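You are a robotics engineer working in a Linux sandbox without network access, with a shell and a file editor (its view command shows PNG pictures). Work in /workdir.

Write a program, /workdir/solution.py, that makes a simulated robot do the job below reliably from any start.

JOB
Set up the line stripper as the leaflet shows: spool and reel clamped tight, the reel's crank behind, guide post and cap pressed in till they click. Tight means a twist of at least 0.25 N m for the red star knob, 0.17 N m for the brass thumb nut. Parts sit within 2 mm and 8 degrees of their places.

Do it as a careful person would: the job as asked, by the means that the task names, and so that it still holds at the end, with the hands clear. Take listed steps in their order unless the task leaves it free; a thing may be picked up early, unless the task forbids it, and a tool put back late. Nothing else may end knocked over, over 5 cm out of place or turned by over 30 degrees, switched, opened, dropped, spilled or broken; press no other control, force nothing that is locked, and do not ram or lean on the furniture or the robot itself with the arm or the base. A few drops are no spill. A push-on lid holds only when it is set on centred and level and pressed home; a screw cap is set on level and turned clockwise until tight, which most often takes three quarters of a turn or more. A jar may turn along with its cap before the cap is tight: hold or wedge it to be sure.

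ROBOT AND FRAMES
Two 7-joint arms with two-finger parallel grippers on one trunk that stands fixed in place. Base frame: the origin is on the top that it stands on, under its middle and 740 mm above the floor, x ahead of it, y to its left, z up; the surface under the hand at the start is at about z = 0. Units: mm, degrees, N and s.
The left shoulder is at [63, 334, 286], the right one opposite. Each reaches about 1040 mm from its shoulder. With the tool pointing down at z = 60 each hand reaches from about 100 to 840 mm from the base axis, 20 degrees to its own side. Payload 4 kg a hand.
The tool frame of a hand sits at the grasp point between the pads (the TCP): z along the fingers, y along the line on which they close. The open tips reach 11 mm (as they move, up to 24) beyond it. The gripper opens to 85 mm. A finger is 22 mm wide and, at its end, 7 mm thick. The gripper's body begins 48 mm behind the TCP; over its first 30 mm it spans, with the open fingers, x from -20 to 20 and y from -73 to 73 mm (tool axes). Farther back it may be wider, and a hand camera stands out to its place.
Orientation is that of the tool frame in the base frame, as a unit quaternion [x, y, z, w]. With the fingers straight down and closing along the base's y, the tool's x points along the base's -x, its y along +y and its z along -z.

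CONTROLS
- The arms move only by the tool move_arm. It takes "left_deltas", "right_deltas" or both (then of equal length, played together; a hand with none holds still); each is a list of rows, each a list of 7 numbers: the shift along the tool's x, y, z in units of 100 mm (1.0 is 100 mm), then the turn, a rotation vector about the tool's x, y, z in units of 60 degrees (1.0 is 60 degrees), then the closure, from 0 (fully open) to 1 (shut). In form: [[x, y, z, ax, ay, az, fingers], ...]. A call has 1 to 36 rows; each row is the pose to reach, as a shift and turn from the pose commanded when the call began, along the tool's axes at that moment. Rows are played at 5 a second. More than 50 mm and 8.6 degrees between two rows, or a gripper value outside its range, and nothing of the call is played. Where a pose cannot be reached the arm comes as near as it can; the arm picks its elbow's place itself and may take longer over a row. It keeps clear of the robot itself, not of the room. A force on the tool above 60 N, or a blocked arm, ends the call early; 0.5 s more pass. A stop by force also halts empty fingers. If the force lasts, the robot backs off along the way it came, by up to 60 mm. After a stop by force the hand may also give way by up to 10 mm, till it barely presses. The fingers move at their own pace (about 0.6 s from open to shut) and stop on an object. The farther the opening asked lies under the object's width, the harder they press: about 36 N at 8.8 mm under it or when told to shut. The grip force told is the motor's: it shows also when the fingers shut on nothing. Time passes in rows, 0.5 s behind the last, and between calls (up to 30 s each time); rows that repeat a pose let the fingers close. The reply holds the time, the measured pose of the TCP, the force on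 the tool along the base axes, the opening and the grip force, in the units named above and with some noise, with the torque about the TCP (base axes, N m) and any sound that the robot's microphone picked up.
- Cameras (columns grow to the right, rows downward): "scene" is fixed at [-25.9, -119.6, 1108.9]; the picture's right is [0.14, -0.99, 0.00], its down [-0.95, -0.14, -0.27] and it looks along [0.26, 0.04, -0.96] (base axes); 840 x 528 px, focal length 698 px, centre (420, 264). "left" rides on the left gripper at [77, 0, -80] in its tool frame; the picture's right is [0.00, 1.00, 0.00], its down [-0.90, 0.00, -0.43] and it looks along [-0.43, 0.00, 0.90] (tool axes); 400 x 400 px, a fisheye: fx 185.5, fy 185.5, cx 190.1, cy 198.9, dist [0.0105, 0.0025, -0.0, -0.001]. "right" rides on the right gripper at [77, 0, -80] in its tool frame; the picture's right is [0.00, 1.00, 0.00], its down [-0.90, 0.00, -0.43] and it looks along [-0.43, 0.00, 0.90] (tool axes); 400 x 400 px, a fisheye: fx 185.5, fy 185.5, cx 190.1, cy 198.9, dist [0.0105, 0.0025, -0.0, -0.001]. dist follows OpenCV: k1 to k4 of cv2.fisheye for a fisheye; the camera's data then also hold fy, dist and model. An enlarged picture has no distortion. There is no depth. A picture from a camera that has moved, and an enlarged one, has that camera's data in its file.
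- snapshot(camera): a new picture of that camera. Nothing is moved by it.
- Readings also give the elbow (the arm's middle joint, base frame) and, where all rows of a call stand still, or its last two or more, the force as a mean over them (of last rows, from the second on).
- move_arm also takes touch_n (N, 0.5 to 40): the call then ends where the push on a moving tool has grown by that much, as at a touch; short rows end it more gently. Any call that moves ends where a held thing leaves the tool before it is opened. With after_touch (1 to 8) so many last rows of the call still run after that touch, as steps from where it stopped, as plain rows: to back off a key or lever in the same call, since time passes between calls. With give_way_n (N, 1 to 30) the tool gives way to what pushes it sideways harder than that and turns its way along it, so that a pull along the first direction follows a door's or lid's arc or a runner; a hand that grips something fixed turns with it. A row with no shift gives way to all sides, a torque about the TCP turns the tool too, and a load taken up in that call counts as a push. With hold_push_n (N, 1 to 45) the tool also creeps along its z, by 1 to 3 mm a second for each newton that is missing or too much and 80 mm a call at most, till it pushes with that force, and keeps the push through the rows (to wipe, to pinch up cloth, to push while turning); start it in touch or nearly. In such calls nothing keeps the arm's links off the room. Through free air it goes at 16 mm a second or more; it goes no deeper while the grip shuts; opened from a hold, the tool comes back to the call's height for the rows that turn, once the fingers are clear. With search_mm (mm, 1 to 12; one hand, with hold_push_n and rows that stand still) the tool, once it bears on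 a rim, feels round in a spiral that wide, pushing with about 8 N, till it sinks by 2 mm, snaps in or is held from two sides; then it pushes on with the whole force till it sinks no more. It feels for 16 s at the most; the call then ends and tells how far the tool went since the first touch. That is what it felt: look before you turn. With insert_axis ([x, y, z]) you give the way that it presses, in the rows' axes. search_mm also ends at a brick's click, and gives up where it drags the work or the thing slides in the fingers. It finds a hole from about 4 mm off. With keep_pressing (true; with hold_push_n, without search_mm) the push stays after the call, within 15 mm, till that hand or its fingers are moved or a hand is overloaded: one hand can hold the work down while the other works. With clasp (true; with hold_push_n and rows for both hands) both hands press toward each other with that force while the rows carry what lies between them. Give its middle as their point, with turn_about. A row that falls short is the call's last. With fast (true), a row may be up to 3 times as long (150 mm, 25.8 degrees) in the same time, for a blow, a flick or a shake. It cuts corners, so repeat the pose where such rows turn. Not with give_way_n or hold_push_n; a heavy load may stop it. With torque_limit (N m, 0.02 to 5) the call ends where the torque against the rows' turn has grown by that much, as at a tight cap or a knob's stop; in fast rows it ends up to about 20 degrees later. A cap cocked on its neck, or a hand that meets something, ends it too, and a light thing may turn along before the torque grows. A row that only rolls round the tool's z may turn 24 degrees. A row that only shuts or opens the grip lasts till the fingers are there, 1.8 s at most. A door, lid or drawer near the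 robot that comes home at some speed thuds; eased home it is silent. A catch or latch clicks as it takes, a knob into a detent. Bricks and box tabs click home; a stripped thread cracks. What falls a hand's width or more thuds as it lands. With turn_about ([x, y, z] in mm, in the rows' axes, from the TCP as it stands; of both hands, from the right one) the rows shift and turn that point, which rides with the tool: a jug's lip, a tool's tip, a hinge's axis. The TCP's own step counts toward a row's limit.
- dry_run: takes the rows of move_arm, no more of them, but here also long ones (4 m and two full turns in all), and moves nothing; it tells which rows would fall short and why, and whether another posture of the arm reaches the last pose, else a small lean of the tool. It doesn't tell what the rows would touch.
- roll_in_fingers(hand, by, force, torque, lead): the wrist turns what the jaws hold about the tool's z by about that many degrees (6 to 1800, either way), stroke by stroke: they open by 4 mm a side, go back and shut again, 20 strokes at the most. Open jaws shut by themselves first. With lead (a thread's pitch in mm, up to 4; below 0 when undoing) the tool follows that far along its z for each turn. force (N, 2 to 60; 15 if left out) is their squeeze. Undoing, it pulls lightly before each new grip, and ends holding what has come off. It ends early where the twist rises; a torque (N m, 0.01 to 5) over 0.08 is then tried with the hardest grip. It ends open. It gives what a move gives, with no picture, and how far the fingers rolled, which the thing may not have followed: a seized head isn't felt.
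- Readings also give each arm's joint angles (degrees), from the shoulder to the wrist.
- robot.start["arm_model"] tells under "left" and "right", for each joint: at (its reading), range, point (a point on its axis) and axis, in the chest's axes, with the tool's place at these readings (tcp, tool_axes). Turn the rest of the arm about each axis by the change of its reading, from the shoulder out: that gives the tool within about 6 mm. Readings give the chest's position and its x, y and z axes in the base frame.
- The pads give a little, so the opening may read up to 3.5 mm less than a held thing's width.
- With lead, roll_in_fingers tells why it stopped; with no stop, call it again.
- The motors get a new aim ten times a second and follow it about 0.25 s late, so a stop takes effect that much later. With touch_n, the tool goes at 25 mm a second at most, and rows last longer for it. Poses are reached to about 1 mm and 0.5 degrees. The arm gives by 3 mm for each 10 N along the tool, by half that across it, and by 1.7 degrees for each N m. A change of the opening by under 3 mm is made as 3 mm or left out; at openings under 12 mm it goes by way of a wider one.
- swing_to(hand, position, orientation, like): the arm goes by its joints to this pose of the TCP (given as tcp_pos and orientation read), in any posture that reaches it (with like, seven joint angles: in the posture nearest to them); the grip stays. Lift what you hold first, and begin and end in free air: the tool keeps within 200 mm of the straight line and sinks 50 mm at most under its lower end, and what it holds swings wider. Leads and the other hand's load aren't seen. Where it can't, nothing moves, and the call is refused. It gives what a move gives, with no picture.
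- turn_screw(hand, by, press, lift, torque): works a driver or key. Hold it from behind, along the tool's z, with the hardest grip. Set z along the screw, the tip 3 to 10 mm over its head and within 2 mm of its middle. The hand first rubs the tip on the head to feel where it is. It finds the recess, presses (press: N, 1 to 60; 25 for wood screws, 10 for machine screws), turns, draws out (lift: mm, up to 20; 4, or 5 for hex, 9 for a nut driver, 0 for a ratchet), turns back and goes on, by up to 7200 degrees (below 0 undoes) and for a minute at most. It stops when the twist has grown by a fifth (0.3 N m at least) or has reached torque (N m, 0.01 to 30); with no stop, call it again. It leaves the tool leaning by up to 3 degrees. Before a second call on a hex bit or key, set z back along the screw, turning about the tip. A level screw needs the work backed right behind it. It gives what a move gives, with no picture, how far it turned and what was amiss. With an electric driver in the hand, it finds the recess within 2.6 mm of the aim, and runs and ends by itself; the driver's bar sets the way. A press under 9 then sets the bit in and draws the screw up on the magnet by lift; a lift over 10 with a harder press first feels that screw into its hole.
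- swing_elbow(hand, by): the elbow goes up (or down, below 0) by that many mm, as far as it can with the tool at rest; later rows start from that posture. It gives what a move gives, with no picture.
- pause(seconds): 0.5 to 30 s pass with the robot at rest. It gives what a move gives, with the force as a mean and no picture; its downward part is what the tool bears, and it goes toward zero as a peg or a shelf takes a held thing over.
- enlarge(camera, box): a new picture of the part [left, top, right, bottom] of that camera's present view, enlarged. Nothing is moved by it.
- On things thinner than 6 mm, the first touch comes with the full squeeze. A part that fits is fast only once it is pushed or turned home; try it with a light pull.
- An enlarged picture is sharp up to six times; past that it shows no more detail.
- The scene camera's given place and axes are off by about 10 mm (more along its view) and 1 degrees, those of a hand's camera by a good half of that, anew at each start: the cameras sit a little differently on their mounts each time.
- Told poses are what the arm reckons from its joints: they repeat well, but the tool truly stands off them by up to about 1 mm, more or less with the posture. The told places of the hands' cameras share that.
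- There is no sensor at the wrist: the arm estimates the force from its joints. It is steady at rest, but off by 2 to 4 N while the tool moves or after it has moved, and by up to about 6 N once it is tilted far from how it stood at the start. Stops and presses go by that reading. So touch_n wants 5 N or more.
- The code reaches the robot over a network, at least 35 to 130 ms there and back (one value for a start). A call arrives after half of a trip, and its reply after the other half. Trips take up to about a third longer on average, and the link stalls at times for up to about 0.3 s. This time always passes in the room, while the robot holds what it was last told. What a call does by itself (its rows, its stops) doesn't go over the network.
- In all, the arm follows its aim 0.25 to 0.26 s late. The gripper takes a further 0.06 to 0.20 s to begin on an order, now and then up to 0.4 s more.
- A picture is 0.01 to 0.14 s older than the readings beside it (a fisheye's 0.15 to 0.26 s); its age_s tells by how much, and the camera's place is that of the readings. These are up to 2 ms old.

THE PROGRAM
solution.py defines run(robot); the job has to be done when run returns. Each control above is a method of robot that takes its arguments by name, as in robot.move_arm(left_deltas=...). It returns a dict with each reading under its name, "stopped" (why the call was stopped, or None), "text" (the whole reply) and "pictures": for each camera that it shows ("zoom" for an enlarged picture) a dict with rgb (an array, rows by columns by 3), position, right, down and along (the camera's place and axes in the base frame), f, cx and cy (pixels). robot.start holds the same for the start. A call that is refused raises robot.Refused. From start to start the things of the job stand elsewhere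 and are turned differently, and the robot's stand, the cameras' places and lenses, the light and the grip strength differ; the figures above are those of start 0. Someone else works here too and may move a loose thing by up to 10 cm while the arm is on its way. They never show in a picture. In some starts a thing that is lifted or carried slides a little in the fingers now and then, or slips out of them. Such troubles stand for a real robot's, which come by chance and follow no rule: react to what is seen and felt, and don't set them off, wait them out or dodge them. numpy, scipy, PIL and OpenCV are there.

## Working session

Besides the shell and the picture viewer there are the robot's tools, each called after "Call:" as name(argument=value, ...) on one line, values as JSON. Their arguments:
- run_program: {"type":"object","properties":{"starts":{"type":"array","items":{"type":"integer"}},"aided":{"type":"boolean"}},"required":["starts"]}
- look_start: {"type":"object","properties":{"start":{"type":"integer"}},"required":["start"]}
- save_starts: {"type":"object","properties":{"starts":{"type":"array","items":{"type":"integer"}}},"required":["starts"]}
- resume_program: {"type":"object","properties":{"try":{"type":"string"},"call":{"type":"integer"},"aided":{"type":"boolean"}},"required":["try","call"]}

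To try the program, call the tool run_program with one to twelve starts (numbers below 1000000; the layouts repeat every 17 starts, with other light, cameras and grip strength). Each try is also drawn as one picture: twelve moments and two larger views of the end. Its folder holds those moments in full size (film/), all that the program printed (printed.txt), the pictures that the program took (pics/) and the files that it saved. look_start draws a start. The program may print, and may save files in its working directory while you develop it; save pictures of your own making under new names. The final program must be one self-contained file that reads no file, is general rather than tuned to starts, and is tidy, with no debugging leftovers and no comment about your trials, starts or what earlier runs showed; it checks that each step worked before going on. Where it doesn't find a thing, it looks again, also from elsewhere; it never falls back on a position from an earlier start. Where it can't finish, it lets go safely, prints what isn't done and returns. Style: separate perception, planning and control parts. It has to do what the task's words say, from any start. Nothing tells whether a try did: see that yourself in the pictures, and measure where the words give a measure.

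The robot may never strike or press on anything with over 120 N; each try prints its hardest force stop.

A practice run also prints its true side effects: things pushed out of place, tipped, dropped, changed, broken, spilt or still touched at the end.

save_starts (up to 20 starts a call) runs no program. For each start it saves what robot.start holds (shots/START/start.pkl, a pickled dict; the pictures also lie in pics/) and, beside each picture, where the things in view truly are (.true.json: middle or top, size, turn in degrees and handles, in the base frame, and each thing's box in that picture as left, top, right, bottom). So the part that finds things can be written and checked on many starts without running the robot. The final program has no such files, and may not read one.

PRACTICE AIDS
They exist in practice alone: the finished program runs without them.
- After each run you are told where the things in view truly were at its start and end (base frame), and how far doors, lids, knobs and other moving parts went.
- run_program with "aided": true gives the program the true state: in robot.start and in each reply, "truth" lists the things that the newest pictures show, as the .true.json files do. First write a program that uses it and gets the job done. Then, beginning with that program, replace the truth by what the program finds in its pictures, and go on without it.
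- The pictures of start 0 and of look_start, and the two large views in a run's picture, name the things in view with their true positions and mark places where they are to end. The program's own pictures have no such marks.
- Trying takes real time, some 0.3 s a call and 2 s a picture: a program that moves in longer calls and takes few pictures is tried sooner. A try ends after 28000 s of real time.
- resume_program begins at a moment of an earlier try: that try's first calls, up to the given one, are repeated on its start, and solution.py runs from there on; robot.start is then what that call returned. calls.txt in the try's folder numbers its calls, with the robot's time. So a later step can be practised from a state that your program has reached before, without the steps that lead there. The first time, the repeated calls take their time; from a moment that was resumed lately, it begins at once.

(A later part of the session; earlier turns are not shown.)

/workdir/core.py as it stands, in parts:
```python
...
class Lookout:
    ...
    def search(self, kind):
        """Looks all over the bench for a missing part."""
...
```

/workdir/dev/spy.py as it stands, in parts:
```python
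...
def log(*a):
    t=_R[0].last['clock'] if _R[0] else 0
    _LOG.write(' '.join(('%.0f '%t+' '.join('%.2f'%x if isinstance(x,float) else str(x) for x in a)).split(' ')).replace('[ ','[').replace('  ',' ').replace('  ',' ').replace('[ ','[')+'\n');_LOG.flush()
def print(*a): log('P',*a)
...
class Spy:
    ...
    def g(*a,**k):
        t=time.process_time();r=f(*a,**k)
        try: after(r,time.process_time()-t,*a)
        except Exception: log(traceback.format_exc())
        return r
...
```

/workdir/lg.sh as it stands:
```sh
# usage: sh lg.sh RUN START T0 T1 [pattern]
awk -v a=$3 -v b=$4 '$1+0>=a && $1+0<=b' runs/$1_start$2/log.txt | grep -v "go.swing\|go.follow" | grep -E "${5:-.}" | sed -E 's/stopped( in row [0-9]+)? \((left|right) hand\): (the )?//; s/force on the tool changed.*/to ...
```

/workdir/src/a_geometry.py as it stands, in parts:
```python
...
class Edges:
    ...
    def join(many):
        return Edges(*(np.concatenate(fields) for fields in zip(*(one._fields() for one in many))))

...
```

```bash
cd /workdir && sh lg.sh 026 56 2075 2600 | cut -c1-130 | awk 'NR<8 || (NR>40 && NR<75) || NR>85' | head -120
```

```text
2075 c945 r go.come_to_rest 0 [349.7 -360 420.4] y0.0 t0.0 f [2 0 1] tq -0.01 w31.6 g0 e 9 
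2075 F nut [260.4 -86.9 50.3] y-15.2 t0.0 s 0.71 truth [260 -87 51] y-170.0 t0 [943, 946]
2075 T strokes ('left', '[260.3 -86.9 68.1] y29.8 t0.0', 180)
2077 c947 l _go_to_turn.set_opening 1 [300 -53.8 157.4] y39.9 t19.8 f [0 0 1] tq 0.02 w31.6 g0 e 6 
2081 c950 r go.come_to_rest 0 [349.7 -360 420.4] y0.0 t0.0 f [2 0 1] tq -0.02 w31.6 g0 e 9 
2086 c951 l reach_down.feel 21 [260.3 -86.8 68.2] y29.8 t0.2 f [0 -1 1] tq 0.18 w31.6 g0 e 5 
2092 c952 l tighten.stroke 25 [259.9 -86.4 67.7] y-150.3 t0.2 f [-2 2 5] tq 0.22 w24.9 g35 e 165 
2229 c986 l stroke.set_opening 1 [260.2 -86.2 66.2] y-150.5 t0.2 f [0 -0 1] tq 0.07 w31.6 g0 e 163 
2235 c987 l _screw.tighten 24 [260.8 -87.2 68.1] y29.8 t0.0 f [-0 -0 2] tq -0.04 w31.6 g0 e 3 
2244 c988 l tighten.stroke 25 [260.1 -86.6 67.3] y-149.9 t0.3 f [-3 3 2] tq 0.26 w24.9 g34 e 165 
2245 c989 l stroke.set_opening 1 [260.8 -86.8 66.5] y-150.5 t0.1 f [1 1 0] tq 0.00 w31.3 g0 e 165 
2251 c990 l _screw.tighten 24 [260.8 -86.8 68.2] y29.7 t0.2 f [-0 -0 1] tq 0.01 w31.3 g0 e 6 
2260 c991 l tighten.stroke 25 [260.3 -86.7 67.3] y-150.0 t0.3 f [-2 4 2] tq 0.17 w24.4 g35 e 167 
2262 c992 l stroke.set_opening 1 [260.3 -86.7 67.2] y-150.1 t0.2 f [0 1 1] tq 0.06 w31.6 g0 e 167 
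2267 c993 l _screw.tighten 24 [260.5 -87 68] y29.8 t0.2 f [-1 -0 1] tq -0.01 w31.6 g0 e 7 
2277 c994 l tighten.stroke 25 [260.1 -86.6 67.2] y-150.1 t0.3 f [-1 2 3] tq 0.14 w24.4 g35 e 167 
2278 c995 l stroke.set_opening 1 [260.2 -86.6 67.1] y-150.2 t0.2 f [1 1 3] tq 0.02 w31.6 g0 e 165 
2283 c996 l _screw.tighten 24 [260.1 -87 68.4] y29.7 t0.2 f [-1 -1 2] tq 0.00 w31.6 g0 e 5 
2293 c997 l tighten.stroke 25 [260.4 -86.4 67.3] y-150.1 t0.2 f [-2 2 2] tq 0.07 w24.4 g35 e 166 
2294 c998 l stroke.set_opening 1 [260.4 -86.4 67.3] y-150.2 t0.2 f [0 -0 1] tq -0.07 w31.6 g0 e 166 
2299 c999 l _screw.tighten 24 [260.8 -87.2 68.7] y29.9 t0.2 f [2 -0 0] tq -0.05 w31.6 g0 e 5 
2309 c1000 l tighten.stroke 25 [260.4 -86.4 67.1] y-149.8 t0.2 f [1 1 1] tq 0.12 w24.4 g34 e 166 
2311 c1001 l stroke.set_opening 1 [260.3 -86.4 67] y-150.5 t0.2 f [0 1 1] tq 0.01 w31.6 g0 e 166 
2316 c1002 l _screw.tighten 24 [260 -86.7 68.1] y30.0 t0.1 f [0 1 -0] tq 0.04 w31.6 g0 e 9 
2325 c1003 l tighten.stroke 25 [260.3 -86.5 67.2] y-150.0 t0.3 f [1 1 3] tq 0.16 w24.4 g35 e 166 
2327 c1004 l stroke.set_opening 1 [260.2 -86.5 67.1] y-150.1 t0.2 f [0 -1 2] tq 0.08 w31.6 g0 e 167 
2332 c1005 l _screw.tighten 24 [260 -86.8 68.2] y29.7 t0.0 f [1 1 2] tq -0.07 w31.6 g0 e 10 
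2341 c1006 l tighten.stroke 25 [260.3 -86.3 67.2] y-150.0 t0.2 f [-0 0 1] tq 0.04 w24.9 g35 e 171 
2342 c1007 l stroke.set_opening 1 [260.5 -86.6 66.4] y-150.1 t0.2 f [0 1 1] tq -0.01 w31.6 g0 e 171 
2348 c1008 l _screw.tighten 24 [260.1 -87.4 68.3] y29.9 t0.1 f [0 1 1] tq -0.06 w31.6 g0 e 9 
2358 c1009 l tighten.stroke 25 [260.1 -86.5 67.1] y-150.3 t0.1 f [-1 1 1] tq 0.04 w24.9 g35 e 172 
2359 c1010 l stroke.set_opening 1 [260.2 -86.5 67.1] y-150.3 t0.1 f [0 0 1] tq 0.00 w31.6 g0 e 171 
2364 c1011 l _screw.tighten 24 [260.1 -86.6 69] y29.8 t0.1 f [-1 0 1] tq -0.12 w31.6 g0 e 9 
2374 c1012 l tighten.stroke 25 [259.9 -86.4 67.2] y-150.1 t0.4 f [-2 2 2] tq 0.05 w24.9 g35 e 169 
2375 c1013 l stroke.set_opening 1 [260.7 -87.1 67] y-150.3 t0.0 f [1 0 1] tq -0.01 w31.6 g0 e 170 
2380 c1014 l _screw.tighten 24 [260.7 -86.9 68.3] y29.8 t0.1 f [-0 -1 1] tq -0.09 w31.6 g0 e 12 
2390 c1015 l tighten.stroke 25 [260.4 -86.7 67.1] y-150.2 t0.3 f [-2 3 1] tq 0.13 w24.9 g35 e 174 
2392 c1016 l stroke.set_opening 1 [260.4 -86.7 67] y-150.3 t0.2 f [0 1 2] tq 0.00 w31.6 g0 e 174 
2397 c1017 l _screw.tighten 24 [260.2 -87.4 68.3] y29.8 t0.1 f [-2 -1 1] tq -0.03 w31.6 g0 e 10 
2406 c1018 l tighten.stroke 25 [260.1 -86.3 67.3] y-150.2 t0.3 f [-2 3 1] tq 0.04 w24.9 g35 e 174 
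2408 c1019 l stroke.set_opening 1 [260.1 -86.3 67.3] y-150.2 t0.3 f [0 0 -0] tq -0.05 w31.6 g0 e 174 
2450 F nut [260.3 -87 44.4] y29.6 t0.0 s 0.72 truth [260 -87 45] y170.0 t0 [1033, 1036]
2450 T strokes ('left', '[260.3 -86.9 68.1] y29.6 t0.0', 180)
2452 c1037 l _go_to_turn.set_opening 1 [308.7 -104.9 150.9] y-19.9 t20.0 f [0 -0 1] tq -0.15 w31.6 g0 e 8 
2457 c1039 r go.come_to_rest 0 [349.7 -360 420.4] y0.0 t0.0 f [2 0 1] tq 0.03 w31.6 g0 e 9 
2461 c1040 l reach_down.feel 21 [260.4 -86.9 68.7] y29.4 t0.2 f [-0 -1 3] tq 0.23 w31.6 g0 e 4 
2468 c1041 l tighten.stroke 25 [260.1 -86.5 67.2] y-150.0 t0.2 f [0 -0 0] tq 0.13 w24.9 g35 e 162 
2469 c1042 l stroke.set_opening 1 [260.1 -86.5 67.1] y-150.5 t0.2 f [-0 -1 0] tq -0.01 w31.6 g0 e 163 
2475 c1043 l _screw.tighten 24 [260 -87.1 68.3] y29.7 t0.1 f [2 1 -0] tq -0.11 w31.6 g0 e 5 
2484 c1044 l tighten.stroke 25 [260.1 -86.8 67.2] y-140.3 t0.3 f [2 1 0] tq -0.15 w24.9 g35 e 154 STOP torque grew by the amount a
2486 c1045 l tighten.stroke 3 [259.9 -86.9 67.2] y-143.8 t0.3 f [-1 0 4] tq 0.16 w24.9 g35 e 156 
2486 c1046 l stroke.set_opening 1 [260.1 -86.9 66.9] y-143.9 t0.2 f [0 1 1] tq -0.07 w30.7 g0 e 158 
2492 c1047 l _screw.tighten 23 [260.1 -87.2 68.4] y29.8 t0.4 f [0 -1 0] tq 0.06 w30.7 g0 e 3 
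2499 c1048 l tighten.stroke 25 [260 -86.7 67.2] y-150.0 t0.1 f [0 1 2] tq 0.16 w24.9 g35 e 160 
2500 c1049 l stroke.set_opening 1 [260 -86.7 67.2] y-150.0 t0.1 f [-0 1 2] tq 0.03 w30.7 g0 e 160 
2506 c1050 l _screw.tighten 24 [260.2 -86.6 67.9] y29.9 t0.3 f [0 1 0] tq 0.01 w30.7 g0 e 1 
2514 c1051 l tighten.stroke 25 [259.9 -86.6 67.1] y-149.9 t0.1 f [-2 1 1] tq 0.07 w24.9 g34 e 162 
2515 c1052 l stroke.set_opening 1 [260 -86.6 67] y-150.3 t0.1 f [-1 0 1] tq -0.04 w30.7 g0 e 162 
2521 c1053 l _screw.tighten 24 [260.3 -86.9 68.4] y29.8 t0.2 f [1 -0 0] tq -0.05 w30.7 g0 e 2 
2529 c1054 l tighten.stroke 25 [259.9 -86.5 67.3] y-150.0 t0.2 f [-0 0 2] tq 0.08 w24.9 g35 e 164 
2530 c1055 l stroke.set_opening 1 [259.9 -86.5 67.2] y-150.0 t0.2 f [-0 -0 1] tq -0.06 w30.7 g0 e 164 
2535 c1056 l _screw.tighten 24 [260.2 -86.6 68] y29.7 t0.4 f [0 1 2] tq -0.07 w30.7 g0 e 4 
2545 c1057 l tighten.stroke 25 [260 -86.5 67.2] y-149.7 t0.1 f [-1 0 0] tq 0.11 w24.9 g35 e 166 
2546 c1058 l stroke.set_opening 1 [259.9 -86.6 67.1] y-150.5 t0.1 f [-0 0 1] tq -0.10 w30.7 g0 e 167 
2551 c1059 l _screw.tighten 24 [260.7 -86.6 68.3] y30.0 t0.2 f [-1 0 2] tq -0.08 w30.7 g0 e 5 
2561 c1060 l tighten.stroke 25 [260.2 -86.6 67.2] y-149.7 t0.2 f [1 1 2] tq 0.10 w24.9 g35 e 167 
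2562 c1061 l stroke.set_opening 1 [260.1 -86.6 67.2] y-150.3 t0.2 f [1 -1 2] tq -0.14 w30.7 g0 e 167 
2568 c1062 l _screw.tighten 24 [260 -86.8 67.7] y29.8 t0.5 f [1 0 1] tq -0.09 w30.7 g0 e 6 
2577 c1063 l tighten.stroke 25 [259.9 -86.5 67.2] y-149.9 t0.0 f [0 1 -0] tq 0.18 w24.9 g35 e 167 
2578 c1064 l stroke.set_opening 1 [259.8 -86.6 67.2] y-150.2 t0.1 f [0 1 -0] tq -0.02 w30.7 g0 e 167 
2583 c1065 l _screw.tighten 24 [260.2 -87.3 68.2] y29.9 t0.4 f [0 1 2] tq -0.06 w30.7 g0 e 7 
2585 c1066 l draw_back.follow 5 [260.1 -86.7 123.1] y29.7 t0.4 f [1 -0 1] tq -0.18 w30.7 g0 e 7 
2585 P The nut has taken a twist of 0.20 N m.
2587 c1068 r go.come_to_rest 0 [349.7 -360 420.5] y0.0 t0.0 f [2 0 2] tq 0.01 w31.6 g0 e 9 
2597 c1071 r go.come_to_rest 0 [349.7 -360 420.4] y0.0 t0.0 f [2 -0 2] tq 0.01 w31.6 g0 e 9 
2597 F nut [260.4 -86.7 44.2] y29.6 t0.0 s 0.61 truth [260 -87 45] y166.0 t0 [1069, 1072]
2599 c1074 r go.come_to_rest 0 [349.7 -360 420.4] y0.0 t0.0 f [2 0 2] tq 0.01 w31.6 g0 e 9 
```

```bash
cd /workdir && cat > dev/tw2.py <<'E'
import sys,glob,re,numpy as np
for run in sys.argv[1:]:
  for f in sorted(glob.glob(f'runs/{run}_start*/log.txt')):
    L=[l for l in open(f) if 'REFUSED' not in l];cur=[]
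    for i,l in enumerate(L):
        if 'stroke.set_opening' in l and 'tighten.stroke' in L[i-1]:
            tq=lambda s:float(re.search(r'tq (\S+)',s)[1]);n=int(L[i-1].split()[4]);g=float(re.search(r' g(\d+)',L[i-1])[1])
            cur.append((tq(L[i-1])-tq(l),n<5,g))
        if 'has taken a twist' in l:
            if 'nut' in l: print(f[5:-8],'g%.0f'%np.median([c[2] for c in cur]),' '.join(('%d'%(100*c[0]))+'*'*c[1] for c in cur))
            cur=[]
E
python3 dev/tw2.py 022 023 026
```

```text
022_start34 g34 3 -5 6 1 3 2 3 3 0 3 3 17 34* 25 23*
022_start34 g34 2 3 3 3 1 0 4 1 -2 3 3 13 24 19 26
022_start40 g32 0 3 -6 0 0 -15 0 -2 1 2 1 32 -5 10 14 16 26* 18 24 13 25
022_start40 g32 -8 -9 3 -3 -14 11 -10 -9 -1 -5 -6 20 31* 20
022_start42 g41 18 -1 -9 5 2 -3 -1 5 -7 7 1 24 37* 42*
022_start42 g41 2 4 2 1 3 3 3 1 3 2 0 27 27* 36*
022_start44 g43 1 1 0 10 0 5 -1 -4 6 0 3 20 36* 27*
022_start44 g43 -15 -8 -16 12 1 -3 -8 0 18 14 -2 15 22* 43* 24
022_start45 g36 1 -1 -1 -2 1 4 0 1 4 1 1 30 15 32* 16 24
022_start45 g36 1 1 2 0 5 -4 3 0 0 -3 3 22 30 34
022_start47 g40 0 4 6 -9 7 4 -3 -1 -4 10 -5 24 16* 31 13 39*
022_start47 g40 -6 9 4 6 4 4 5 1 3 5 4 0 8 28 46* 27*
023_start52 g31 -4 1 3 5 3 0 7 2 0 2 3 17 29 35* 17* 14 8 12 31* 26* 25
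023_start52 g31 0 7 6 -7 0 1 4 12 8 -5 -10 20 19 20
023_start53 g34 -3 0 -6 -7 8 -9 2 0 4 -6 -5 28 37* 29*
023_start54 g39 -2 2 -6 2 1 2 1 5 -11 1 5 17 31 31 22
023_start54 g39 -1 -6 -10 -9 -6 -2 -1 -13 0 4 -13 8 23 16 9 17 33 18 28 47*
023_start55 g36 7 -10 16 -2 -11 -5 11 0 4 -3 0 21 6 17 8 30 16 19 12 18 32 22
023_start55 g36 -3 3 5 3 3 5 3 3 1 6 1 4 4 6 6 3 36 46 18* 32
023_start58 g33 2 7 1 0 0 1 3 0 0 2 1 19 -3 33* 12 13 10 18 21 5* 14 0 22
023_start58 g33 8 13 21 28* 22
023_start58 g33 0 3 5 0 3 -8 7 6 -3 3 8 32 30 29*
023_start60 g39 1 0 -9 3 5 0 2 1 1 3 3 16 12 9 11 23 20 6 12 10 9 6
023_start60 g39 24 13 28 27
023_start60 g39 0 3 -1 -5 -3 -4 0 -6 2 1 1 14 27 14 24 21
023_start63 g35 -2 10 21 10 -1 -11 0 -10 11 10 -2 25 27 24*
023_start63 g35 -15 4 4 -7 6 -3 -9 1 1 -2 -4 21 -3 6 3 4 2 26 25 44
023_start65 g36 -1 -1 1 4 1 0 4 1 -1 0 1 15 29* 46 23*
023_start65 g36 5 0 0 6 -9 -6 -8 -7 -10 -4 -3 6 30* 22 24*
026_start56 g35 -3 15 -9 0 -2 -18 9 21 0 22 -13 12 24 22
026_start56 g35 31 24 25
026_start56 g35 1 3 2 -1 1 -4 3 0 3 -3 3 10 26 11 12 14 11 8 5 4 6 13 9 12
026_start56 g35 14 23* 13 11 14 21 24 20
026_start57 g44 3 2 0 1 3 0 3 1 2 4 3 21 36* 26*
026_start57 g44 3 0 2 0 -8 -3 3 -2 5 -6 0 27 37* 33*
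026_start57 g44 24 37* 25
026_start61 g39 -2 -1 2 0 3 -4 11 -1 -7 4 -2 12 12* -3 30* 3 4 14* 17 6* 31 17 27 19
026_start61 g39 3 -4 -7 -10 -4 -6 -4 -2 -2 -1 0 18 23 30 21
026_start61 g38 24 25* 13 20
026_start66 g30 -10 5 11 1 -3 0 -2 -14 -10 0 -3 25 13* 7 -3 15* 27* 50 21
026_start66 g30 20 -10 -7 -13 3 10 -3 -3 -9 13 -10 28 16* 27 6 11* 5* 11 26 29* 16 28
026_start67 g35 3 -9 0 1 8 -4 3 0 -1 8 -6 27 20 3 3 28
026_start67 g35 30 40 34
026_start67 g35 5 5 -7 -2 -11 -2 -12 4 1 -8 14 10 15* 8 9 10 10 23* 21* 7 23
```

```bash
cd /workdir && grep -h -A12 -E '!FAILED|!EXC' runs/02[1-6]_*/log.txt | grep -E "Error|Trouble:" | sort | uniq -c; grep -E " (P|S|F|T|M|C) " runs/026_start59/log.txt | grep -v go.swing | awk '$1>700' | cut -c1-200 | head -70
```

```text
      1  if s.last['clock']>4300: raise SystemError('too long')
      2 <run_path>.Trouble: the black foot clamp cannot be fitted
      2 <run_path>.Trouble: the blue roller cap cannot be fitted
      1 <run_path>.Trouble: the brass guide roller cannot be fitted
      2 <run_path>.Trouble: the brass thumb nut cannot be fitted
      1 <run_path>.Trouble: the silver drive plate cannot be fitted
      3 <run_path>.Trouble: the small braid reel cannot be fitted
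      1 SystemError: too long
802 P The red star knob has taken a twist of 0.57 N m.
811 F red star knob [284.6 155.1 168.7] y52.3 t0.0 s 0.72 truth [285. 155. 168.] y-68.0 t0 [353, 356]
811 P The red star knob is fitted.
820 F steel guide post [434.4 70.5 64.9] y0.0 t0.0 s 0.56 truth [435. 70. 65.] y-90.0 t0 [359, 362]
820 T steel guide post 5s left 11 o30.0 [434.4 70.5 84.8] y-105.0 t0.0 -> [329.5 50.4 92. ] y-104.9 t0.0
832 C True [434.4 70.5 64.9] y0.0 t0.0
843 P DROP [403. 61. 59.]
846 P Trying again: the steel guide post has slipped out.
870 S steel guide post 6s [511. -48. 44.] 0.35 [523. -158. 26.] 0.32 [511. 210. 49.] 0.31 [354. 94. 62.] 0.24
898 F steel guide post [490.4 -45.8 63.1] y-0.1 t10.2 s 0.20 truth [415. -5. 18.] y-101.0 t90 [395, 398, 402]
922 F steel guide post [518.8 -163.6 35.1] y67.5 t52.8 s 0.27 truth [415. -5. 18.] y-101.0 t90 [405, 409, 412]
940 F steel guide post [531.3 202. 56.2] y8.0 t29.9 s 0.36 truth [415. -5. 18.] y-101.0 t90 [415, 418, 421]
958 F steel guide post [371.1 88.4 112.9] y8.5 t180.0 s 0.15 truth [415. -5. 18.] y-101.0 t90 [424, 427, 431]
980 F steel guide post [379.4 58.6 105.7] y80.2 t35.1 s 0.20 truth [415. -5. 18.] y-101.0 t90 [434, 437, 441]
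1022 S steel guide post 7s [515. -112. 54.] 0.41 [506. -11. 61.] 0.39 [506. 38. 51.] 0.33 [506. 69. 66.] 0.28
1050 F steel guide post [509.4 -110.5 20.2] y101.7 t106.5 s 0.24 truth [415. -5. 18.] y-101.0 t90 [481, 484, 487]
1070 F steel guide post [507.4 -10.2 15.3] y-88.6 t90.0 s 0.30 truth [415. -5. 18.] y-101.0 t90 [490, 493, 496]
1090 F steel guide post [505.9 39.3 45.8] y98.7 t46.0 s 0.18 truth [415. -5. 18.] y-101.0 t90 [499, 502, 505]
1109 F steel guide post [521.8 45.1 35.8] y89.0 t77.9 s 0.24 truth [415. -5. 18.] y-101.0 t90 [508, 511, 514]
1154 S steel guide post 11s [515. -175. 56.] 0.29 [505. 147. 42.] 0.26 [515. -93. 51.] 0.25 [685. -65. 59.] 0.25
1198 F steel guide post [514.5 -159.3 44.4] y82.3 t29.0 s 0.28 truth [415. -5. 18.] y-101.0 t90 [557, 561, 564]
1218 F steel guide post [508.6 166.2 25.6] y-89.3 t55.2 s 0.26 truth [415. -5. 18.] y-101.0 t90 [567, 570, 574]
1241 F steel guide post [512.2 -99.3 29. ] y78.7 t60.4 s 0.30 truth [415. -5. 18.] y-101.0 t90 [577, 580, 583]
1267 F steel guide post [690.5 -62.2 44.8] y-108.4 t42.3 s 0.25 truth [415. -5. 18.] y-101.0 t90 [586, 592, 595]
1304 S steel guide post 8s [520. 185. 70.] 0.36 [508. -188. 55.] 0.33 [514. -93. 57.] 0.33 [515. -48. 38.] 0.28
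1333 F steel guide post [511.5 163.7 22.4] y-78.6 t66.9 s 0.31 truth [415. -5. 18.] y-101.0 t90 [634, 637, 641]
1354 F steel guide post [529.6 -200.2 52.5] y-9.3 t32.0 s 0.27 truth [415. -5. 18.] y-101.0 t90 [644, 647, 650]
1375 F steel guide post [510.8 -83.6 21.6] y-80.3 t67.9 s 0.22 truth [415. -5. 18.] y-101.0 t90 [653, 656, 660]
1395 F steel guide post [509.9 -57.7 17.8] y97.8 t107.8 s 0.27 truth [415. -5. 18.] y-101.0 t90 [663, 666, 669]
1395 P detour 1s 5
1410 P detour 0s 3
1450 P detour 0s 3
1458 S steel guide post 10s [504. 158. 7.] 0.51 [504. -158. 8.] 0.46 [517. 49. 51.] 0.25 [285. 215. 99.] 0.23
1458 P detour 0s 5
1497 F steel guide post [504.9 157.9 8. ] y-89.8 t90.0 s 0.25 truth [415. -5. 18.] y-101.0 t90 [722, 725, 728]
1517 F steel guide post [517.7 -176.2 60.8] y-0.1 t15.4 s 0.19 truth [415. -5. 18.] y-101.0 t90 [731, 734, 737]
1531 F steel guide post [500.9 33.1 48.1] y-82.1 t145.7 s 0.17 truth [415. -5. 18.] y-101.0 t90 [740, 743, 746]
1551 F steel guide post [290.1 212. 97.2] y0.0 t0.0 s 0.04 truth [415. -5. 18.] y-101.0 t90 [749, 752, 755]
1551 P Trying again: no steel guide post is to be seen.
1593 S steel guide post 11s [548. 204. 7.] 0.46 [512. 36. 61.] 0.39 [666. -204. 25.] 0.32 [514. -81. 62.] 0.19
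1624 F steel guide post [525.2 198.3 44.3] y-9.6 t26.3 s 0.25 truth [415. -5. 18.] y-101.0 t90 [794, 797, 800]
1643 F steel guide post [519.9 46. 43. ] y-0.1 t0.0 s 0.28 truth [415. -5. 18.] y-101.0 t90 [803, 806, 810]
1671 F steel guide post [663.3 -205.6 23.2] y5.3 t90.0 s 0.10 truth [415. -5. 18.] y-101.0 t90 [816, 819, 822]
1692 F steel guide post [510.4 -86. 21.8] y-80.2 t69.9 s 0.21 truth [415. -5. 18.] y-101.0 t90 [825, 828, 831]
1692 P detour 1s 9
1719 P detour 1s 11
1781 S steel guide post 12s [666. -204. 25.] 0.32 [357. 206. 26.] 0.22 [379. 599. 43.] 0.18 [356. -376. 14.] 0.15
1818 F steel guide post [663.1 -206. 24.2] y5.1 t90.0 s 0.10 truth [415. -5. 18.] y-101.0 t90 [891, 894, 897]
1843 F steel guide post [358.8 189.7 98.8] y106.7 t148.8 s 0.14 truth [415. -5. 18.] y-101.0 t90 [901, 904, 910]
1863 F steel guide post [392.1 607.7 37. ] y176.1 t53.6 s 0.13 truth [415. -5. 18.] y-101.0 t90 [913, 916, 919]
1863 P Trying again: no steel guide post is to be seen.
1902 S steel guide post 7s [504. -129. 45.] 0.27 [516. -164. 41.] 0.24 [691. -57. 53.] 0.21 [504. 113. 61.] 0.19
1930 F steel guide post [505.2 -153.  6.9] y-89.8 t90.0 s 0.43 truth [415. -5. 18.] y-101.0 t90 [959, 962, 965]
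1944 F steel guide post [516.6 -162.3 36.2] y-0.1 t0.0 s 0.20 truth [415. -5. 18.] y-101.0 t90 [968, 971, 974]
1968 F steel guide post [686.4 -76.2 32.1] y97.9 t71.7 s 0.14 truth [415. -5. 18.] y-101.0 t90 [977, 982, 985]
1988 F steel guide post [508.9 97.9 15. ] y-89.9 t90.0 s 0.29 truth [415. -5. 18.] y-101.0 t90 [988, 991, 994]
2004 P detour 0s 6
2021 P detour 0s 3
2052 S steel guide post 12s [503. -180. 49.] 0.30 [691. -57. 53.] 0.21 [358. 151. 41.] 0.19 [245. -120. 53.] 0.16
2097 F steel guide post [523.3 -200.9 40.8] y9.1 t27.2 s 0.38 truth [415. -5. 18.] y-101.0 t90 [1046, 1050, 1053]
2120 F steel guide post [523.9 -201.7 42.8] y9.5 t26.7 s 0.25 truth [415. -5. 18.] y-101.0 t90 [1056, 1063]
2140 S steel guide post 4s [512. -126. 33.] 0.37 [499. -8. 49.] 0.25 [666. -108. 71.] 0.11 [310. -241. 33.] 0.11
2164 F steel guide post [512. -132.2 20.4] y106.7 t111.0 s 0.26 truth [415. -5. 18.] y-101.0 t90 [1080, 1083, 1086]
2184 F steel guide post [505.2 -24.1 8. ] y90.1 t90.0 s 0.41 truth [415. -5. 18.] y-101.0 t90 [1089, 1092, 1095]
2199 F steel guide post [538.8 -208.4 35.3] y166.0 t127.9 s 0.28 truth [415. -5. 18.] y-101.0 t90 [1099, 1102, 1105]
2235 S steel guide post 6s [530. -203. 73.] 0.35 [276. 218. 84.] 0.31 [527. 201. 59.] 0.29 [514. -91. 52.] 0.28
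2271 F steel guide post [546.9 -201.9 44. ] y-0.0 t0.0 s 0.24 truth [415. -5. 18.] y-101.0 t90 [1145, 1148, 1151]
2290 F steel guide post [286.2 228.8 63. ] y14.4 t54.4 s 0.10 truth [415. -5. 18.] y-101.0 t90 [1155, 1158, 1162]
2315 F steel guide post [532.1 196.8 53.6] y174.7 t151.2 s 0.31 truth [415. -5. 18.] y-101.0 t90 [1166, 1169, 1172]
2337 F steel guide post [512.8 -99.7 29.6] y78.9 t61.8 s 0.31 truth [415. -5. 18.] y-101.0 t90 [1175, 1178, 1181]
```

```bash
cd /workdir && cat src/b_models.py src/c_cameras.py
```

```text
# ======================================================================================
# Models: the stripper, its parts, the furniture and the robot
# ======================================================================================

SHAFT, SOCKET, CRADLE = (0, 155), (45, 50), (-25, -105)
STUDS = ((-25, -23), (-25, -187))
BASE_HEIGHT = 12

STRIPPER = Shape(
    joined([box(59.5, (96, 214), (12, 55.5)), box(80, (-230, 225), (0, 12)),
            cylinder(14.5, (55, 59.6), SHAFT), box(6, (149, 161), (59, 148)), cylinder(5, (147, 171), SHAFT, 1),
            cylinder(14, (12, 36), SOCKET), box((-49, -1), (-220, 10), (12, 22)),
            box((-41, -9), (-41.5, 5), (22, 28)), box((-41, -9), (-215, -168.5), (22, 28)),
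            box((-41, -37.5), (-135, -75), (22, 28)), box((-12.5, -9), (-135, -75), (22, 28)),
            *(cylinder(3, (28, 47), stud, 1) for stud in STUDS)]),
    "brass", 6, 360, (Hole(15.4, (*SOCKET, 36)),), painted=(0,))
LEAFLET = Shape(box(1, 210, (0, 297)).moved(pose((-96, 0, 4.5), pitch=30)), "white", 12, 360)
WIDE_BOARD = Shape(box(125, 100, (0, 10)), "wood", 8, 180)
NARROW_BOARD = Shape(box(28, 105, (0, 10)) + cylinder(12, (10, 30), (0, 70)), "wood", 5, 360)

UNSEEN = Shape(box(415, 600, (0, 130)), "white", 100)    # stands for the parts until they are found

POST_HOLDER = (0, 70, 12.5)
LEAFLET_STAND = box((0, 100), 210, (0, 100)) + box(98, 210, (0, 20))

# The stripper is fixed to its bench. In its frame: the bench's top, the walls and the bench next to it.
BENCH = ((-300, -600, 0), (415, 600, 0))
ROOM = joined([box(900, 1500, (-100, 0)), box((412, 600), 1500, (0, 1500)),
               box(900, (-800, -598), (0, 1500)), box(415, (640, 1200), (0, 130)),
               box((195, 415), (640, 1200), (0, 280))])
UNKNOWN_ROOM = box(2000, 2000, (-100, 270)) + box(900, (-800, -440), (0, 1500))


@dataclass(frozen=True)
class Handle:
    """Where a part may be pinched: along a stretch of its z axis, or of a line that is shifted and rolled from it."""
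    width: float
    z: tuple
    yaws: tuple = tuple(range(0, 360, 15))
    lines: tuple = (0,)         # where across the pads it touches them
    cost: float = 0
    at: tuple = (0, 0, 0)
    roll: float = 0


@dataclass(eq=False)
class Kind:
    """A kind of part, and how it goes onto the stripper."""
    name: str
    shape: Shape
    handles: list
    entry: float                # how far above its seat it first meets the stripper
    reversible: bool = False    # the same both ways up
    slant: float = 20           # how far the fingers may lean while it is fitted
    stays_up: float = 0         # how far above its seat it rests until it is pressed or screwed
    lead: float = 0             # of its thread
    tight: float = 0            # the twist that it needs, N m
    clicks: bool = False


def star_knob():
    lobe = cylinder(5.2, (4, 15.5), (16.7, 0)) + box((6, 16.7), 5.2, (4, 15.5))
    return cylinder(11, (0, 16)) + joined(lobe.moved(pose(yaw=yaw)) for yaw in range(0, 360, 60))


def braid_reel():
    half = drum(41.5, (26, 32), (0, 56)) + drum(38.5, (32, 37), (0, 56)) + drum(2.6, (-26, 26), (35, 44))
    crank = joined([drum(8.3, (37, 49), (-6, 45)), box(6, (49, 52), 22.5).moved(pose((3, 0, 59), pitch=34)),
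                    drum(8.6, (52, 73.5), (16, 79), 2)])
    return joined([drum(26.8, (-26, 26), (0, 56)), box(62, 11.5, (0, 6)), box(13, 26, (88, 95.5)),
                   half, half.moved(pose(yaw=180)), crank])


QUARTERS = (0, 90, 180, 270)
PLATE = Kind("silver drive plate", Shape(cylinder(28, (0, 10), bevel=1), "white", 3, 90, through(12.6, 10, True)),
             [Handle(56, (0, 10))], entry=111, reversible=True, slant=40)
SPOOL = Kind("cream take-up spool",
             Shape(joined([cylinder(52, (0, 4.5)), cylinder(25, (4, 65)), cylinder(52, (64.5, 69)),
                           cylinder(16.8, (69, 80))]), "cream", 4, 90, through(12.6, 80, True)),
             [Handle(34, (69, 80)), Handle(50, (5, 30), cost=8), Handle(50, (39, 64), cost=8)], entry=101)
DISC = Kind("black clamp disc", Shape(cylinder(28, (0, 10), bevel=1), "black", 3, 0, through(13.3, 10)),
            [Handle(56, (0, 10))], entry=21, reversible=True)
KNOB = Kind("red star knob", Shape(star_knob(), "red", 2.5, 60, through(10.5, 16)),
            [Handle(39.5, (4, 15.5), tuple(range(0, 360, 60)), (-8, 8)),
             Handle(43.8, (4, 15.5), tuple(range(30, 360, 60)), cost=12)],
            entry=11, stays_up=9, lead=1.5, tight=0.25)
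POST = Kind("steel guide post",
            Shape(joined([cylinder(6, (0, 18)), cylinder(8, (18, 72)), cylinder(3.5, (71, 105), bevel=1)]),
                  "steel", 3, sunk=18),
            [Handle(16, (46, 72))], entry=18, slant=50, stays_up=1.5, clicks=True)
ROLLER = Kind("brass guide roller",
              Shape(joined([cylinder(15, (0, 8)), cylinder(12, (8, 12)), cylinder(15, (12, 20))]),
                    "brass", 2, 0, through(10, 20)),
              [Handle(30, (0, 20))], entry=33, reversible=True)
CAP = Kind("blue roller cap",
           Shape(cylinder(9, (0, 12)) + cylinder(9, (9, 15), bevel=2), "blue", 1.5, 0,
                 (Hole(10, (0, 0, 0), below=True),)),
           [Handle(18, (0, 13))], entry=11, stays_up=1.5, clicks=True)
REEL = Kind("small braid reel", Shape(braid_reel(), "green", 4, 360, painted=(0,), telling=1.35),
            [Handle(26, (86, 95.5), (90, 270)), Handle(17, (53, 73), cost=40, at=(16, 0, 79), roll=-90),
             *(Handle(76, (-8, 8), (0, 180), cost=20, at=(x, 0, z)) for x, z in ((-25, 60), (-12, 78), (24, 48)))],
            entry=7)
CLAMP = Kind("black foot clamp", Shape(box(28, 11, (0, 10)), "black", 2.5, 180, through(9, 10)),
             [Handle(22, (0, 10), (0, 180)), Handle(56, (0, 10), (90, 270), cost=5),
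              *(Handle(22, (0, 10), (0, 180), cost=15, at=(x, 0, 0)) for x in (-21, 21))], entry=19, reversible=True)
NUT = Kind("brass thumb nut", Shape(cylinder(12.1, (4, 14)) + cylinder(7, (0, 4)), "brass", 2, 0, through(6.6, 14)),
           [Handle(25, (4, 14))], entry=9, stays_up=7, lead=1.0, tight=0.17)

# The leaflet's steps: each part, and its seat in the stripper's frame.
STEPS = ((PLATE, pose((*SHAFT, 60))), (SPOOL, pose((*SHAFT, 70))), (DISC, pose((*SHAFT, 150))),
         (KNOB, pose((*SHAFT, 160))), (POST, pose((*SOCKET, 18))), (ROLLER, pose((*SOCKET, 90.6))),
         (CAP, pose((*SOCKET, 112.3))), (REEL, pose((*CRADLE, 22), -90)),
         *((CLAMP, pose((*stud, 28), -90)) for stud in STUDS),
         *((NUT, pose((*stud, 38))) for stud in STUDS))

SHOULDERS = {"left": np.array([60.0, 330.0, 286.0]), "right": np.array([60.0, -330.0, 286.0])}
SIDES = {"left": 1, "right": -1}
UPPER_ARM, FOREARM, HAND_LENGTH, FULL_OPENING = 421.0, 314.0, 309.5, 85.0
TRUNK = joined([*(cylinder(52, (0, 340), shoulder[:2]) for shoulder in SHOULDERS.values()),
                cylinder(55, (0, 100), (-5, 0)), box((-130, 65), 30, (95, 125)), box((-130, 20), 30, (125, 900))])


def tip_reach(opening):
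    """How far the fingertips stand beyond the TCP at this opening."""
    return np.sqrt(57.5 ** 2 - (opening / 2 - 5.7) ** 2) - 33.0


@lru_cache(maxsize=None)
def hand_solids(opening):
    """The hand in the tool frame, as (solids, the room to be kept round them) from the tips back."""
    def link(half_width, start, end):
        along = np.subtract(end, start)
        return box(half_width, (-4, length(along) + 4), 6).moved(pose((0, *start), roll=bearing(along)))

    def both(solids):
        return solids + solids.moved(pose(yaw=180))

    y, tip = opening / 2, tip_reach(opening)
    swing = np.arcsin(37 / 57.5) - np.arcsin((y - 5.7) / 57.5) - 0.126
    elbow = (30.6 + 31.8 * np.cos(swing), -83.5 + 31.8 * np.sin(swing))
    inner, outer = (y + 7.5, tip - 44.5), (y + 25.5, tip - 51)
    pads = box(11, (y, y + 7), (tip - 37.5, tip))
    links = joined([box(7.5, (y + 7, y + 12), (tip - 44, tip - 6)), link(19, (13.2, -77.5), inner),
                    link(13, inner, outer), link(13, outer, elbow), link(13, elbow, (30.6, -83.5))])
    body = joined([box(15, 27, (-70, -48)), box(15, 42, (-98, -70)), cylinder(40, (-230, -98)),
                   box((-57, -33), 17, (-120, -82)), box(14, 15, 13).moved(pose((81, 0, -98), pitch=-25)),
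                   box((37, 68), 8, (-126, -106)), box((37, 79), 48, (-165, -132))])
    return (both(pads), 1.0), (both(links), 0.3), (body, 5.0)


@lru_cache(maxsize=None)
def hand_points(opening):
    """For each piece of the hand: points all over it, their middle and radius, and the room to be kept."""
    def surface(halves, is_round, step):
        if is_round:
            return face_points(halves, True, step).points
        points = grid(*(np.linspace(-half, half, int(2 * half / step) + 2) for half in halves))
        return points[np.isclose(np.abs(points), halves).any(axis=1)]

    pieces = []
    for (solids, margin), step in zip(hand_solids(opening), (6, 10, 13)):
        points = np.concatenate([apply(frame, surface(halves, is_round, step))
                                 for frame, halves, is_round, _ in solids])
        middle = (points.min(axis=0) + points.max(axis=0)) / 2
        pieces.append((points, middle, length(points - middle).max(), margin))
    return pieces


@dataclass(eq=False)
class Thing:
    shape: Shape
    frame: np.ndarray
    kind: Kind = None
    fitted: bool = False
    handled: bool = False       # it was set down by a hand, so it is known which way up it is
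    missed: tuple = ()          # the tool's poses in grasps that have failed on it

    @property
    def middle(self):
        return apply(self.frame, self.shape.middle)

    @property
    def solids(self):
        return self.shape.solids.moved(self.frame)


class World:
    """What has been found so far, and where."""

    def __init__(self, things=()):
        self.things = list(things)
        self.mirages = []       # places where a part seemed to lie, but the fingers found none

    @property
    def stripper(self):
        return next((thing for thing in self.things if thing.shape is STRIPPER), None)

    def without(self, *things):
        return World(thing for thing in self.things if thing not in things)

    def loose(self, kind=None):
        return [thing for thing in self.things
                if thing.kind and not thing.fitted and kind in (None, thing.kind)]

    def accounts_for(self, point):
        places = self.mirages + [thing.middle for thing in self.things if thing.kind]
        return any(length(place - point) < 8 for place in places)

    def seats(self, kind):
        return [self.stripper.frame @ seat for other, seat in STEPS if other is kind]

    def when_due(self, kind):
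        """This world, with the seats filled that come before those of this kind."""
        earlier = itertools.takewhile(lambda step: step[0] is not kind, STEPS)
        return World(self.things + [Thing(other.shape, self.stripper.frame @ seat) for other, seat in earlier])

    @property
    def ground(self):
        """What a part may lie on, apart from the bench."""
        return joined(thing.solids for thing in self.things if not thing.kind)

    @property
    def perches(self):
        """What a part may have fallen onto, apart from the bench."""
        return self.ground + joined(thing.solids for thing in self.things if thing.fitted)

    @property
    def screens(self):
        """All that may stand between a camera and a thing."""
        return TRUNK + joined(thing.solids for thing in self.things)

    @property
    def obstacles(self):
        """All that a hand has to keep clear of."""
        room = ROOM.moved(self.stripper.frame) if self.stripper else UNKNOWN_ROOM
        stands = (LEAFLET_STAND.moved(thing.frame) for thing in self.things if thing.shape is LEAFLET)
        return joined([self.screens, room, *stands])

# ======================================================================================
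# Perception: cameras and their calibration
# ======================================================================================

CAMERA_PLACE = np.array([77.0, 0.0, -80.0])
WIDE_TILES = ((-0.45, -0.35, 0.5), (0.45, -0.35, 0.5))    # middle and half width, on the plane at depth 1
# The ranges of the logarithms of red over green, of blue over green and of lightness.
COLOURS = {"white": ((-0.06, 0.06), (-0.06, 0.09), (-0.9, 1)), "cream": ((-0.05, 0.08), (-0.3, -0.06), (-1.3, 1)),
           "black": ((-0.1, 0.12), (-0.15, 0.15), (-9, -0.5)), "steel": ((-0.06, 0.12), (-0.17, 0.08), (-1.6, 1)),
           "brass": ((0.0, 0.6), (-9, -0.46), (-9, 1)), "wood": ((0.09, 0.32), (-0.5, -0.18), (-9, 1)),
           "red": ((0.38, 9), (-0.25, 0.2), (-9, 1)), "blue": ((-9, -0.26), (0.35, 9), (-9, 1)),
           "green": ((-9, -0.35), (-9, -0.15), (-9, 1))}


class Camera:
    """A hand's camera. Its correction is how it truly sits, seen from where it is told to sit."""

    def __init__(self, robot, hand):
        self.robot, self.hand = robot, hand
        self.lens = robot.snapshot(camera=hand)["pictures"][hand]
        self.correction = pose()
        self.balance = np.ones(3)

    def _pixels(self, spots):
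        lens = self.lens
        matrix = np.array([[lens["f"], 0, lens["cx"]], [0, lens["fy"], lens["cy"]], [0, 0, 1.0]])
        return cv2.fisheye.distortPoints(spots[None], matrix, np.array(lens["dist"], float))[0]

    def _enlarge(self, across, down, half, screen):
        spots = np.array([across, down]) + half * np.array([(-1.0, 0), (1, 0), (0, -1), (0, 1)])
        pixels = np.clip(self._pixels(spots), 0, len(self.lens["rgb"]))
        try:
            reply = self.robot.enlarge(camera=self.hand, box=np.r_[pixels.min(axis=0), pixels.max(axis=0)].tolist())
        except self.robot.Refused as refusal:
            raise Trouble(f"the {self.hand} camera gives no picture: {refusal}") from refusal
        return View(reply["pictures"]["zoom"], self, screen)

    def wide(self, screen):
        return [self._enlarge(*tile, screen) for tile in WIDE_TILES]

    def close(self, tool, point, radius, screen):
        mount = pose(CAMERA_PLACE, pitch=-25.5) @ pose(yaw=90) @ self.correction
        sight = apply(inverse(tool @ mount), point)
        half = np.clip(radius * length(sight) / sight[2] ** 2, 0.17, 0.7)
        return self._enlarge(*(sight[:2] / sight[2]), half, screen)


class View:
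    """An enlarged picture. Its screen is the part of the robot that may have been in the way."""

    def __init__(self, picture, camera, screen):
        self.rgb = np.ascontiguousarray(picture["rgb"], np.uint8)
        self.camera = camera
        self.screen = screen.only(screen.distances(picture["position"])[:, 0] > 15)
        self.told = pose(picture["position"])
        axes = np.transpose([picture["right"], picture["down"], picture["along"]])
        self.told[:3, :3] = Rotation.from_matrix(axes).as_matrix()
        self.focal = picture["f"]
        self.centre = np.array([picture["cx"], picture["cy"]]) - 0.25
        self.size = np.array(self.rgb.shape[1::-1])

    @property
    def frame(self):
        return self.told @ self.camera.correction

    @property
    def eye(self):
        return self.frame[:3, 3]

    def project(self, points):
        local = apply(inverse(self.frame), points)
        return local[..., :2] / np.maximum(local[..., 2:], 1.0) * self.focal + self.centre

    def sights(self, pixels):
        """The lines of sight through these pixels, in the camera's axes."""
        flat = (np.reshape(pixels, (-1, 2)) - self.centre) / self.focal
        return unit(np.c_[flat, np.ones(len(flat))])

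    def shows(self, pixels, border=2):
        return ((pixels > border) & (pixels < self.size - 1 - border)).all(axis=-1)

    def scale(self, point):
        """Pixels for each millimetre at that point."""
        return self.focal / max(apply(inverse(self.frame), point)[2], 1.0)

    def screens_before(self, point, radius, screens):
        return (screens + self.screen).near(np.linspace(point, self.eye, 14), radius + 20)

    def visible(self, samples, screens):
        samples = samples.facing(self.eye)
        samples = samples.only(self.shows(self.project(samples.points)))
        return samples.only(~screens.hide(self.eye, samples.points))

    @cached_property
    def shades(self):
        """The picture on a scale on which edges count alike in light and shadow."""
        return cv2.GaussianBlur(np.log(self.rgb + np.float32(24)), (0, 0), 0.6 + self.focal / 2500)

    @cached_property
    def _masks(self):
        balanced = cv2.GaussianBlur(np.float32(self.rgb * self.camera.balance), (0, 0), 1)
        red, green, blue = cv2.split(np.log(balanced + 8))
        tints = cv2.merge([red - green, blue - green, green - np.float32(np.log(255))])
        return {colour: np.packbits(cv2.inRange(tints, *np.array(ranges, float).T.copy()), axis=1)
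                for colour, ranges in COLOURS.items()}

    def mask(self, colour):
        return np.float32(np.unpackbits(self._masks[colour], axis=1))

    @lru_cache(maxsize=24)
    def edge_field(self, shrink):
        """The picture's edges at a smaller size: for each pixel, a vector at twice their angle."""
        small = cv2.resize(self.shades, None, fx=1 / shrink, fy=1 / shrink, interpolation=cv2.INTER_AREA)
        x, y = cv2.Sobel(small, -1, 1, 0, scale=1 / 8), cv2.Sobel(small, -1, 0, 1, scale=1 / 8)
        xx, xy, yy = ((a * b).sum(axis=-1) for a, b in ((x, x), (x, y), (y, y)))
        return cv2.GaussianBlur(np.dstack([xx - yy, 2 * xy]) / (xx + yy + 0.09 ** 2)[..., None], (0, 0), 0.7)

    @cached_property
    def features(self):
        sift = cv2.SIFT_create(nfeatures=500, contrastThreshold=0.015, enable_precise_upscale=True)
        spots, looks = sift.detectAndCompute(cv2.cvtColor(self.rgb, cv2.COLOR_RGB2GRAY), None)
        return self.sights([spot.pt for spot in spots]), looks


def matched_sights(views):
    """Rows of: two views' numbers, and their two lines of sight to the same spot."""
    matches = []
    for (i, first), (j, second) in itertools.combinations(enumerate(views), 2):
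        (sights, looks), (other_sights, other_looks) = first.features, second.features
        if 30 < length(first.eye - second.eye) < 450 and min(len(sights), len(other_sights)) > 1:
            matches += [(i, j, *sights[best.queryIdx], *other_sights[best.trainIdx])
                        for best, rival in cv2.BFMatcher().knnMatch(looks, other_looks, k=2)
                        if best.distance < 0.7 * rival.distance]
    return np.array(matches)


def calibrate(views):
    """Corrects the cameras' mounts so that lines of sight to the same spot meet."""
    cameras = list(dict.fromkeys(view.camera for view in views))
    owners = [cameras.index(view.camera) for view in views]
    told = np.array([view.told for view in views])

    def misses(values, matches):
        frames = told @ np.array([twist(six[:3], six[3:]) for six in values.reshape(-1, 6)])[owners]
        first, second = frames[matches[:, 0].astype(int)], frames[matches[:, 1].astype(int)]
        a = np.einsum("nij,nj->ni", first[:, :3, :3], matches[:, 2:5])
        b = np.einsum("nij,nj->ni", second[:, :3, :3], matches[:, 5:8])
        normal, base = np.cross(a, b), second[:, :3, 3] - first[:, :3, 3]
        sine = length(normal) + 1e-9
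        ranges = np.array([(np.cross(base, sight) * normal).sum(axis=1) for sight in (b, a)]) / sine ** 2
        in_pixels = (base * normal).sum(axis=1) / sine / length(ranges.T) * views[0].focal
        return in_pixels, (sine > 0.12) & (ranges > 170).all(axis=0) & (ranges < 900).all(axis=0)

    def errors(values, matches, scale):
        miss = misses(values, matches)[0]
        return np.r_[np.sign(miss) * scale * np.sqrt(np.log1p((miss / scale) ** 2)), 0.02 * values]

    values, matches = np.zeros(6 * len(cameras)), matched_sights(views)
    miss, plausible = misses(values, matches)
    matches = matches[plausible & (np.abs(miss) < 20)]
    for scale in (4, 1.5, 0.5, 0.3):
        values = least_squares(errors, values, args=(matches, scale), x_scale="jac", max_nfev=15).x
    for camera, six in zip(cameras, values.reshape(-1, 6)):
        camera.correction = twist(six[:3], six[3:])


def white_balance(views):
    """The gains that make the brightest things in the views, white paper and white paint, neutral."""
    pixels = np.concatenate([cv2.resize(view.rgb, (80, 80), interpolation=cv2.INTER_AREA) for view in views])
    pixels = pixels[pixels.max(axis=-1) < 248].astype(float)
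    brightest = pixels[pixels.min(axis=1) >= np.percentile(pixels.min(axis=1), 92)]
    return np.median(brightest[:, 1:2] / brightest, axis=0)
```

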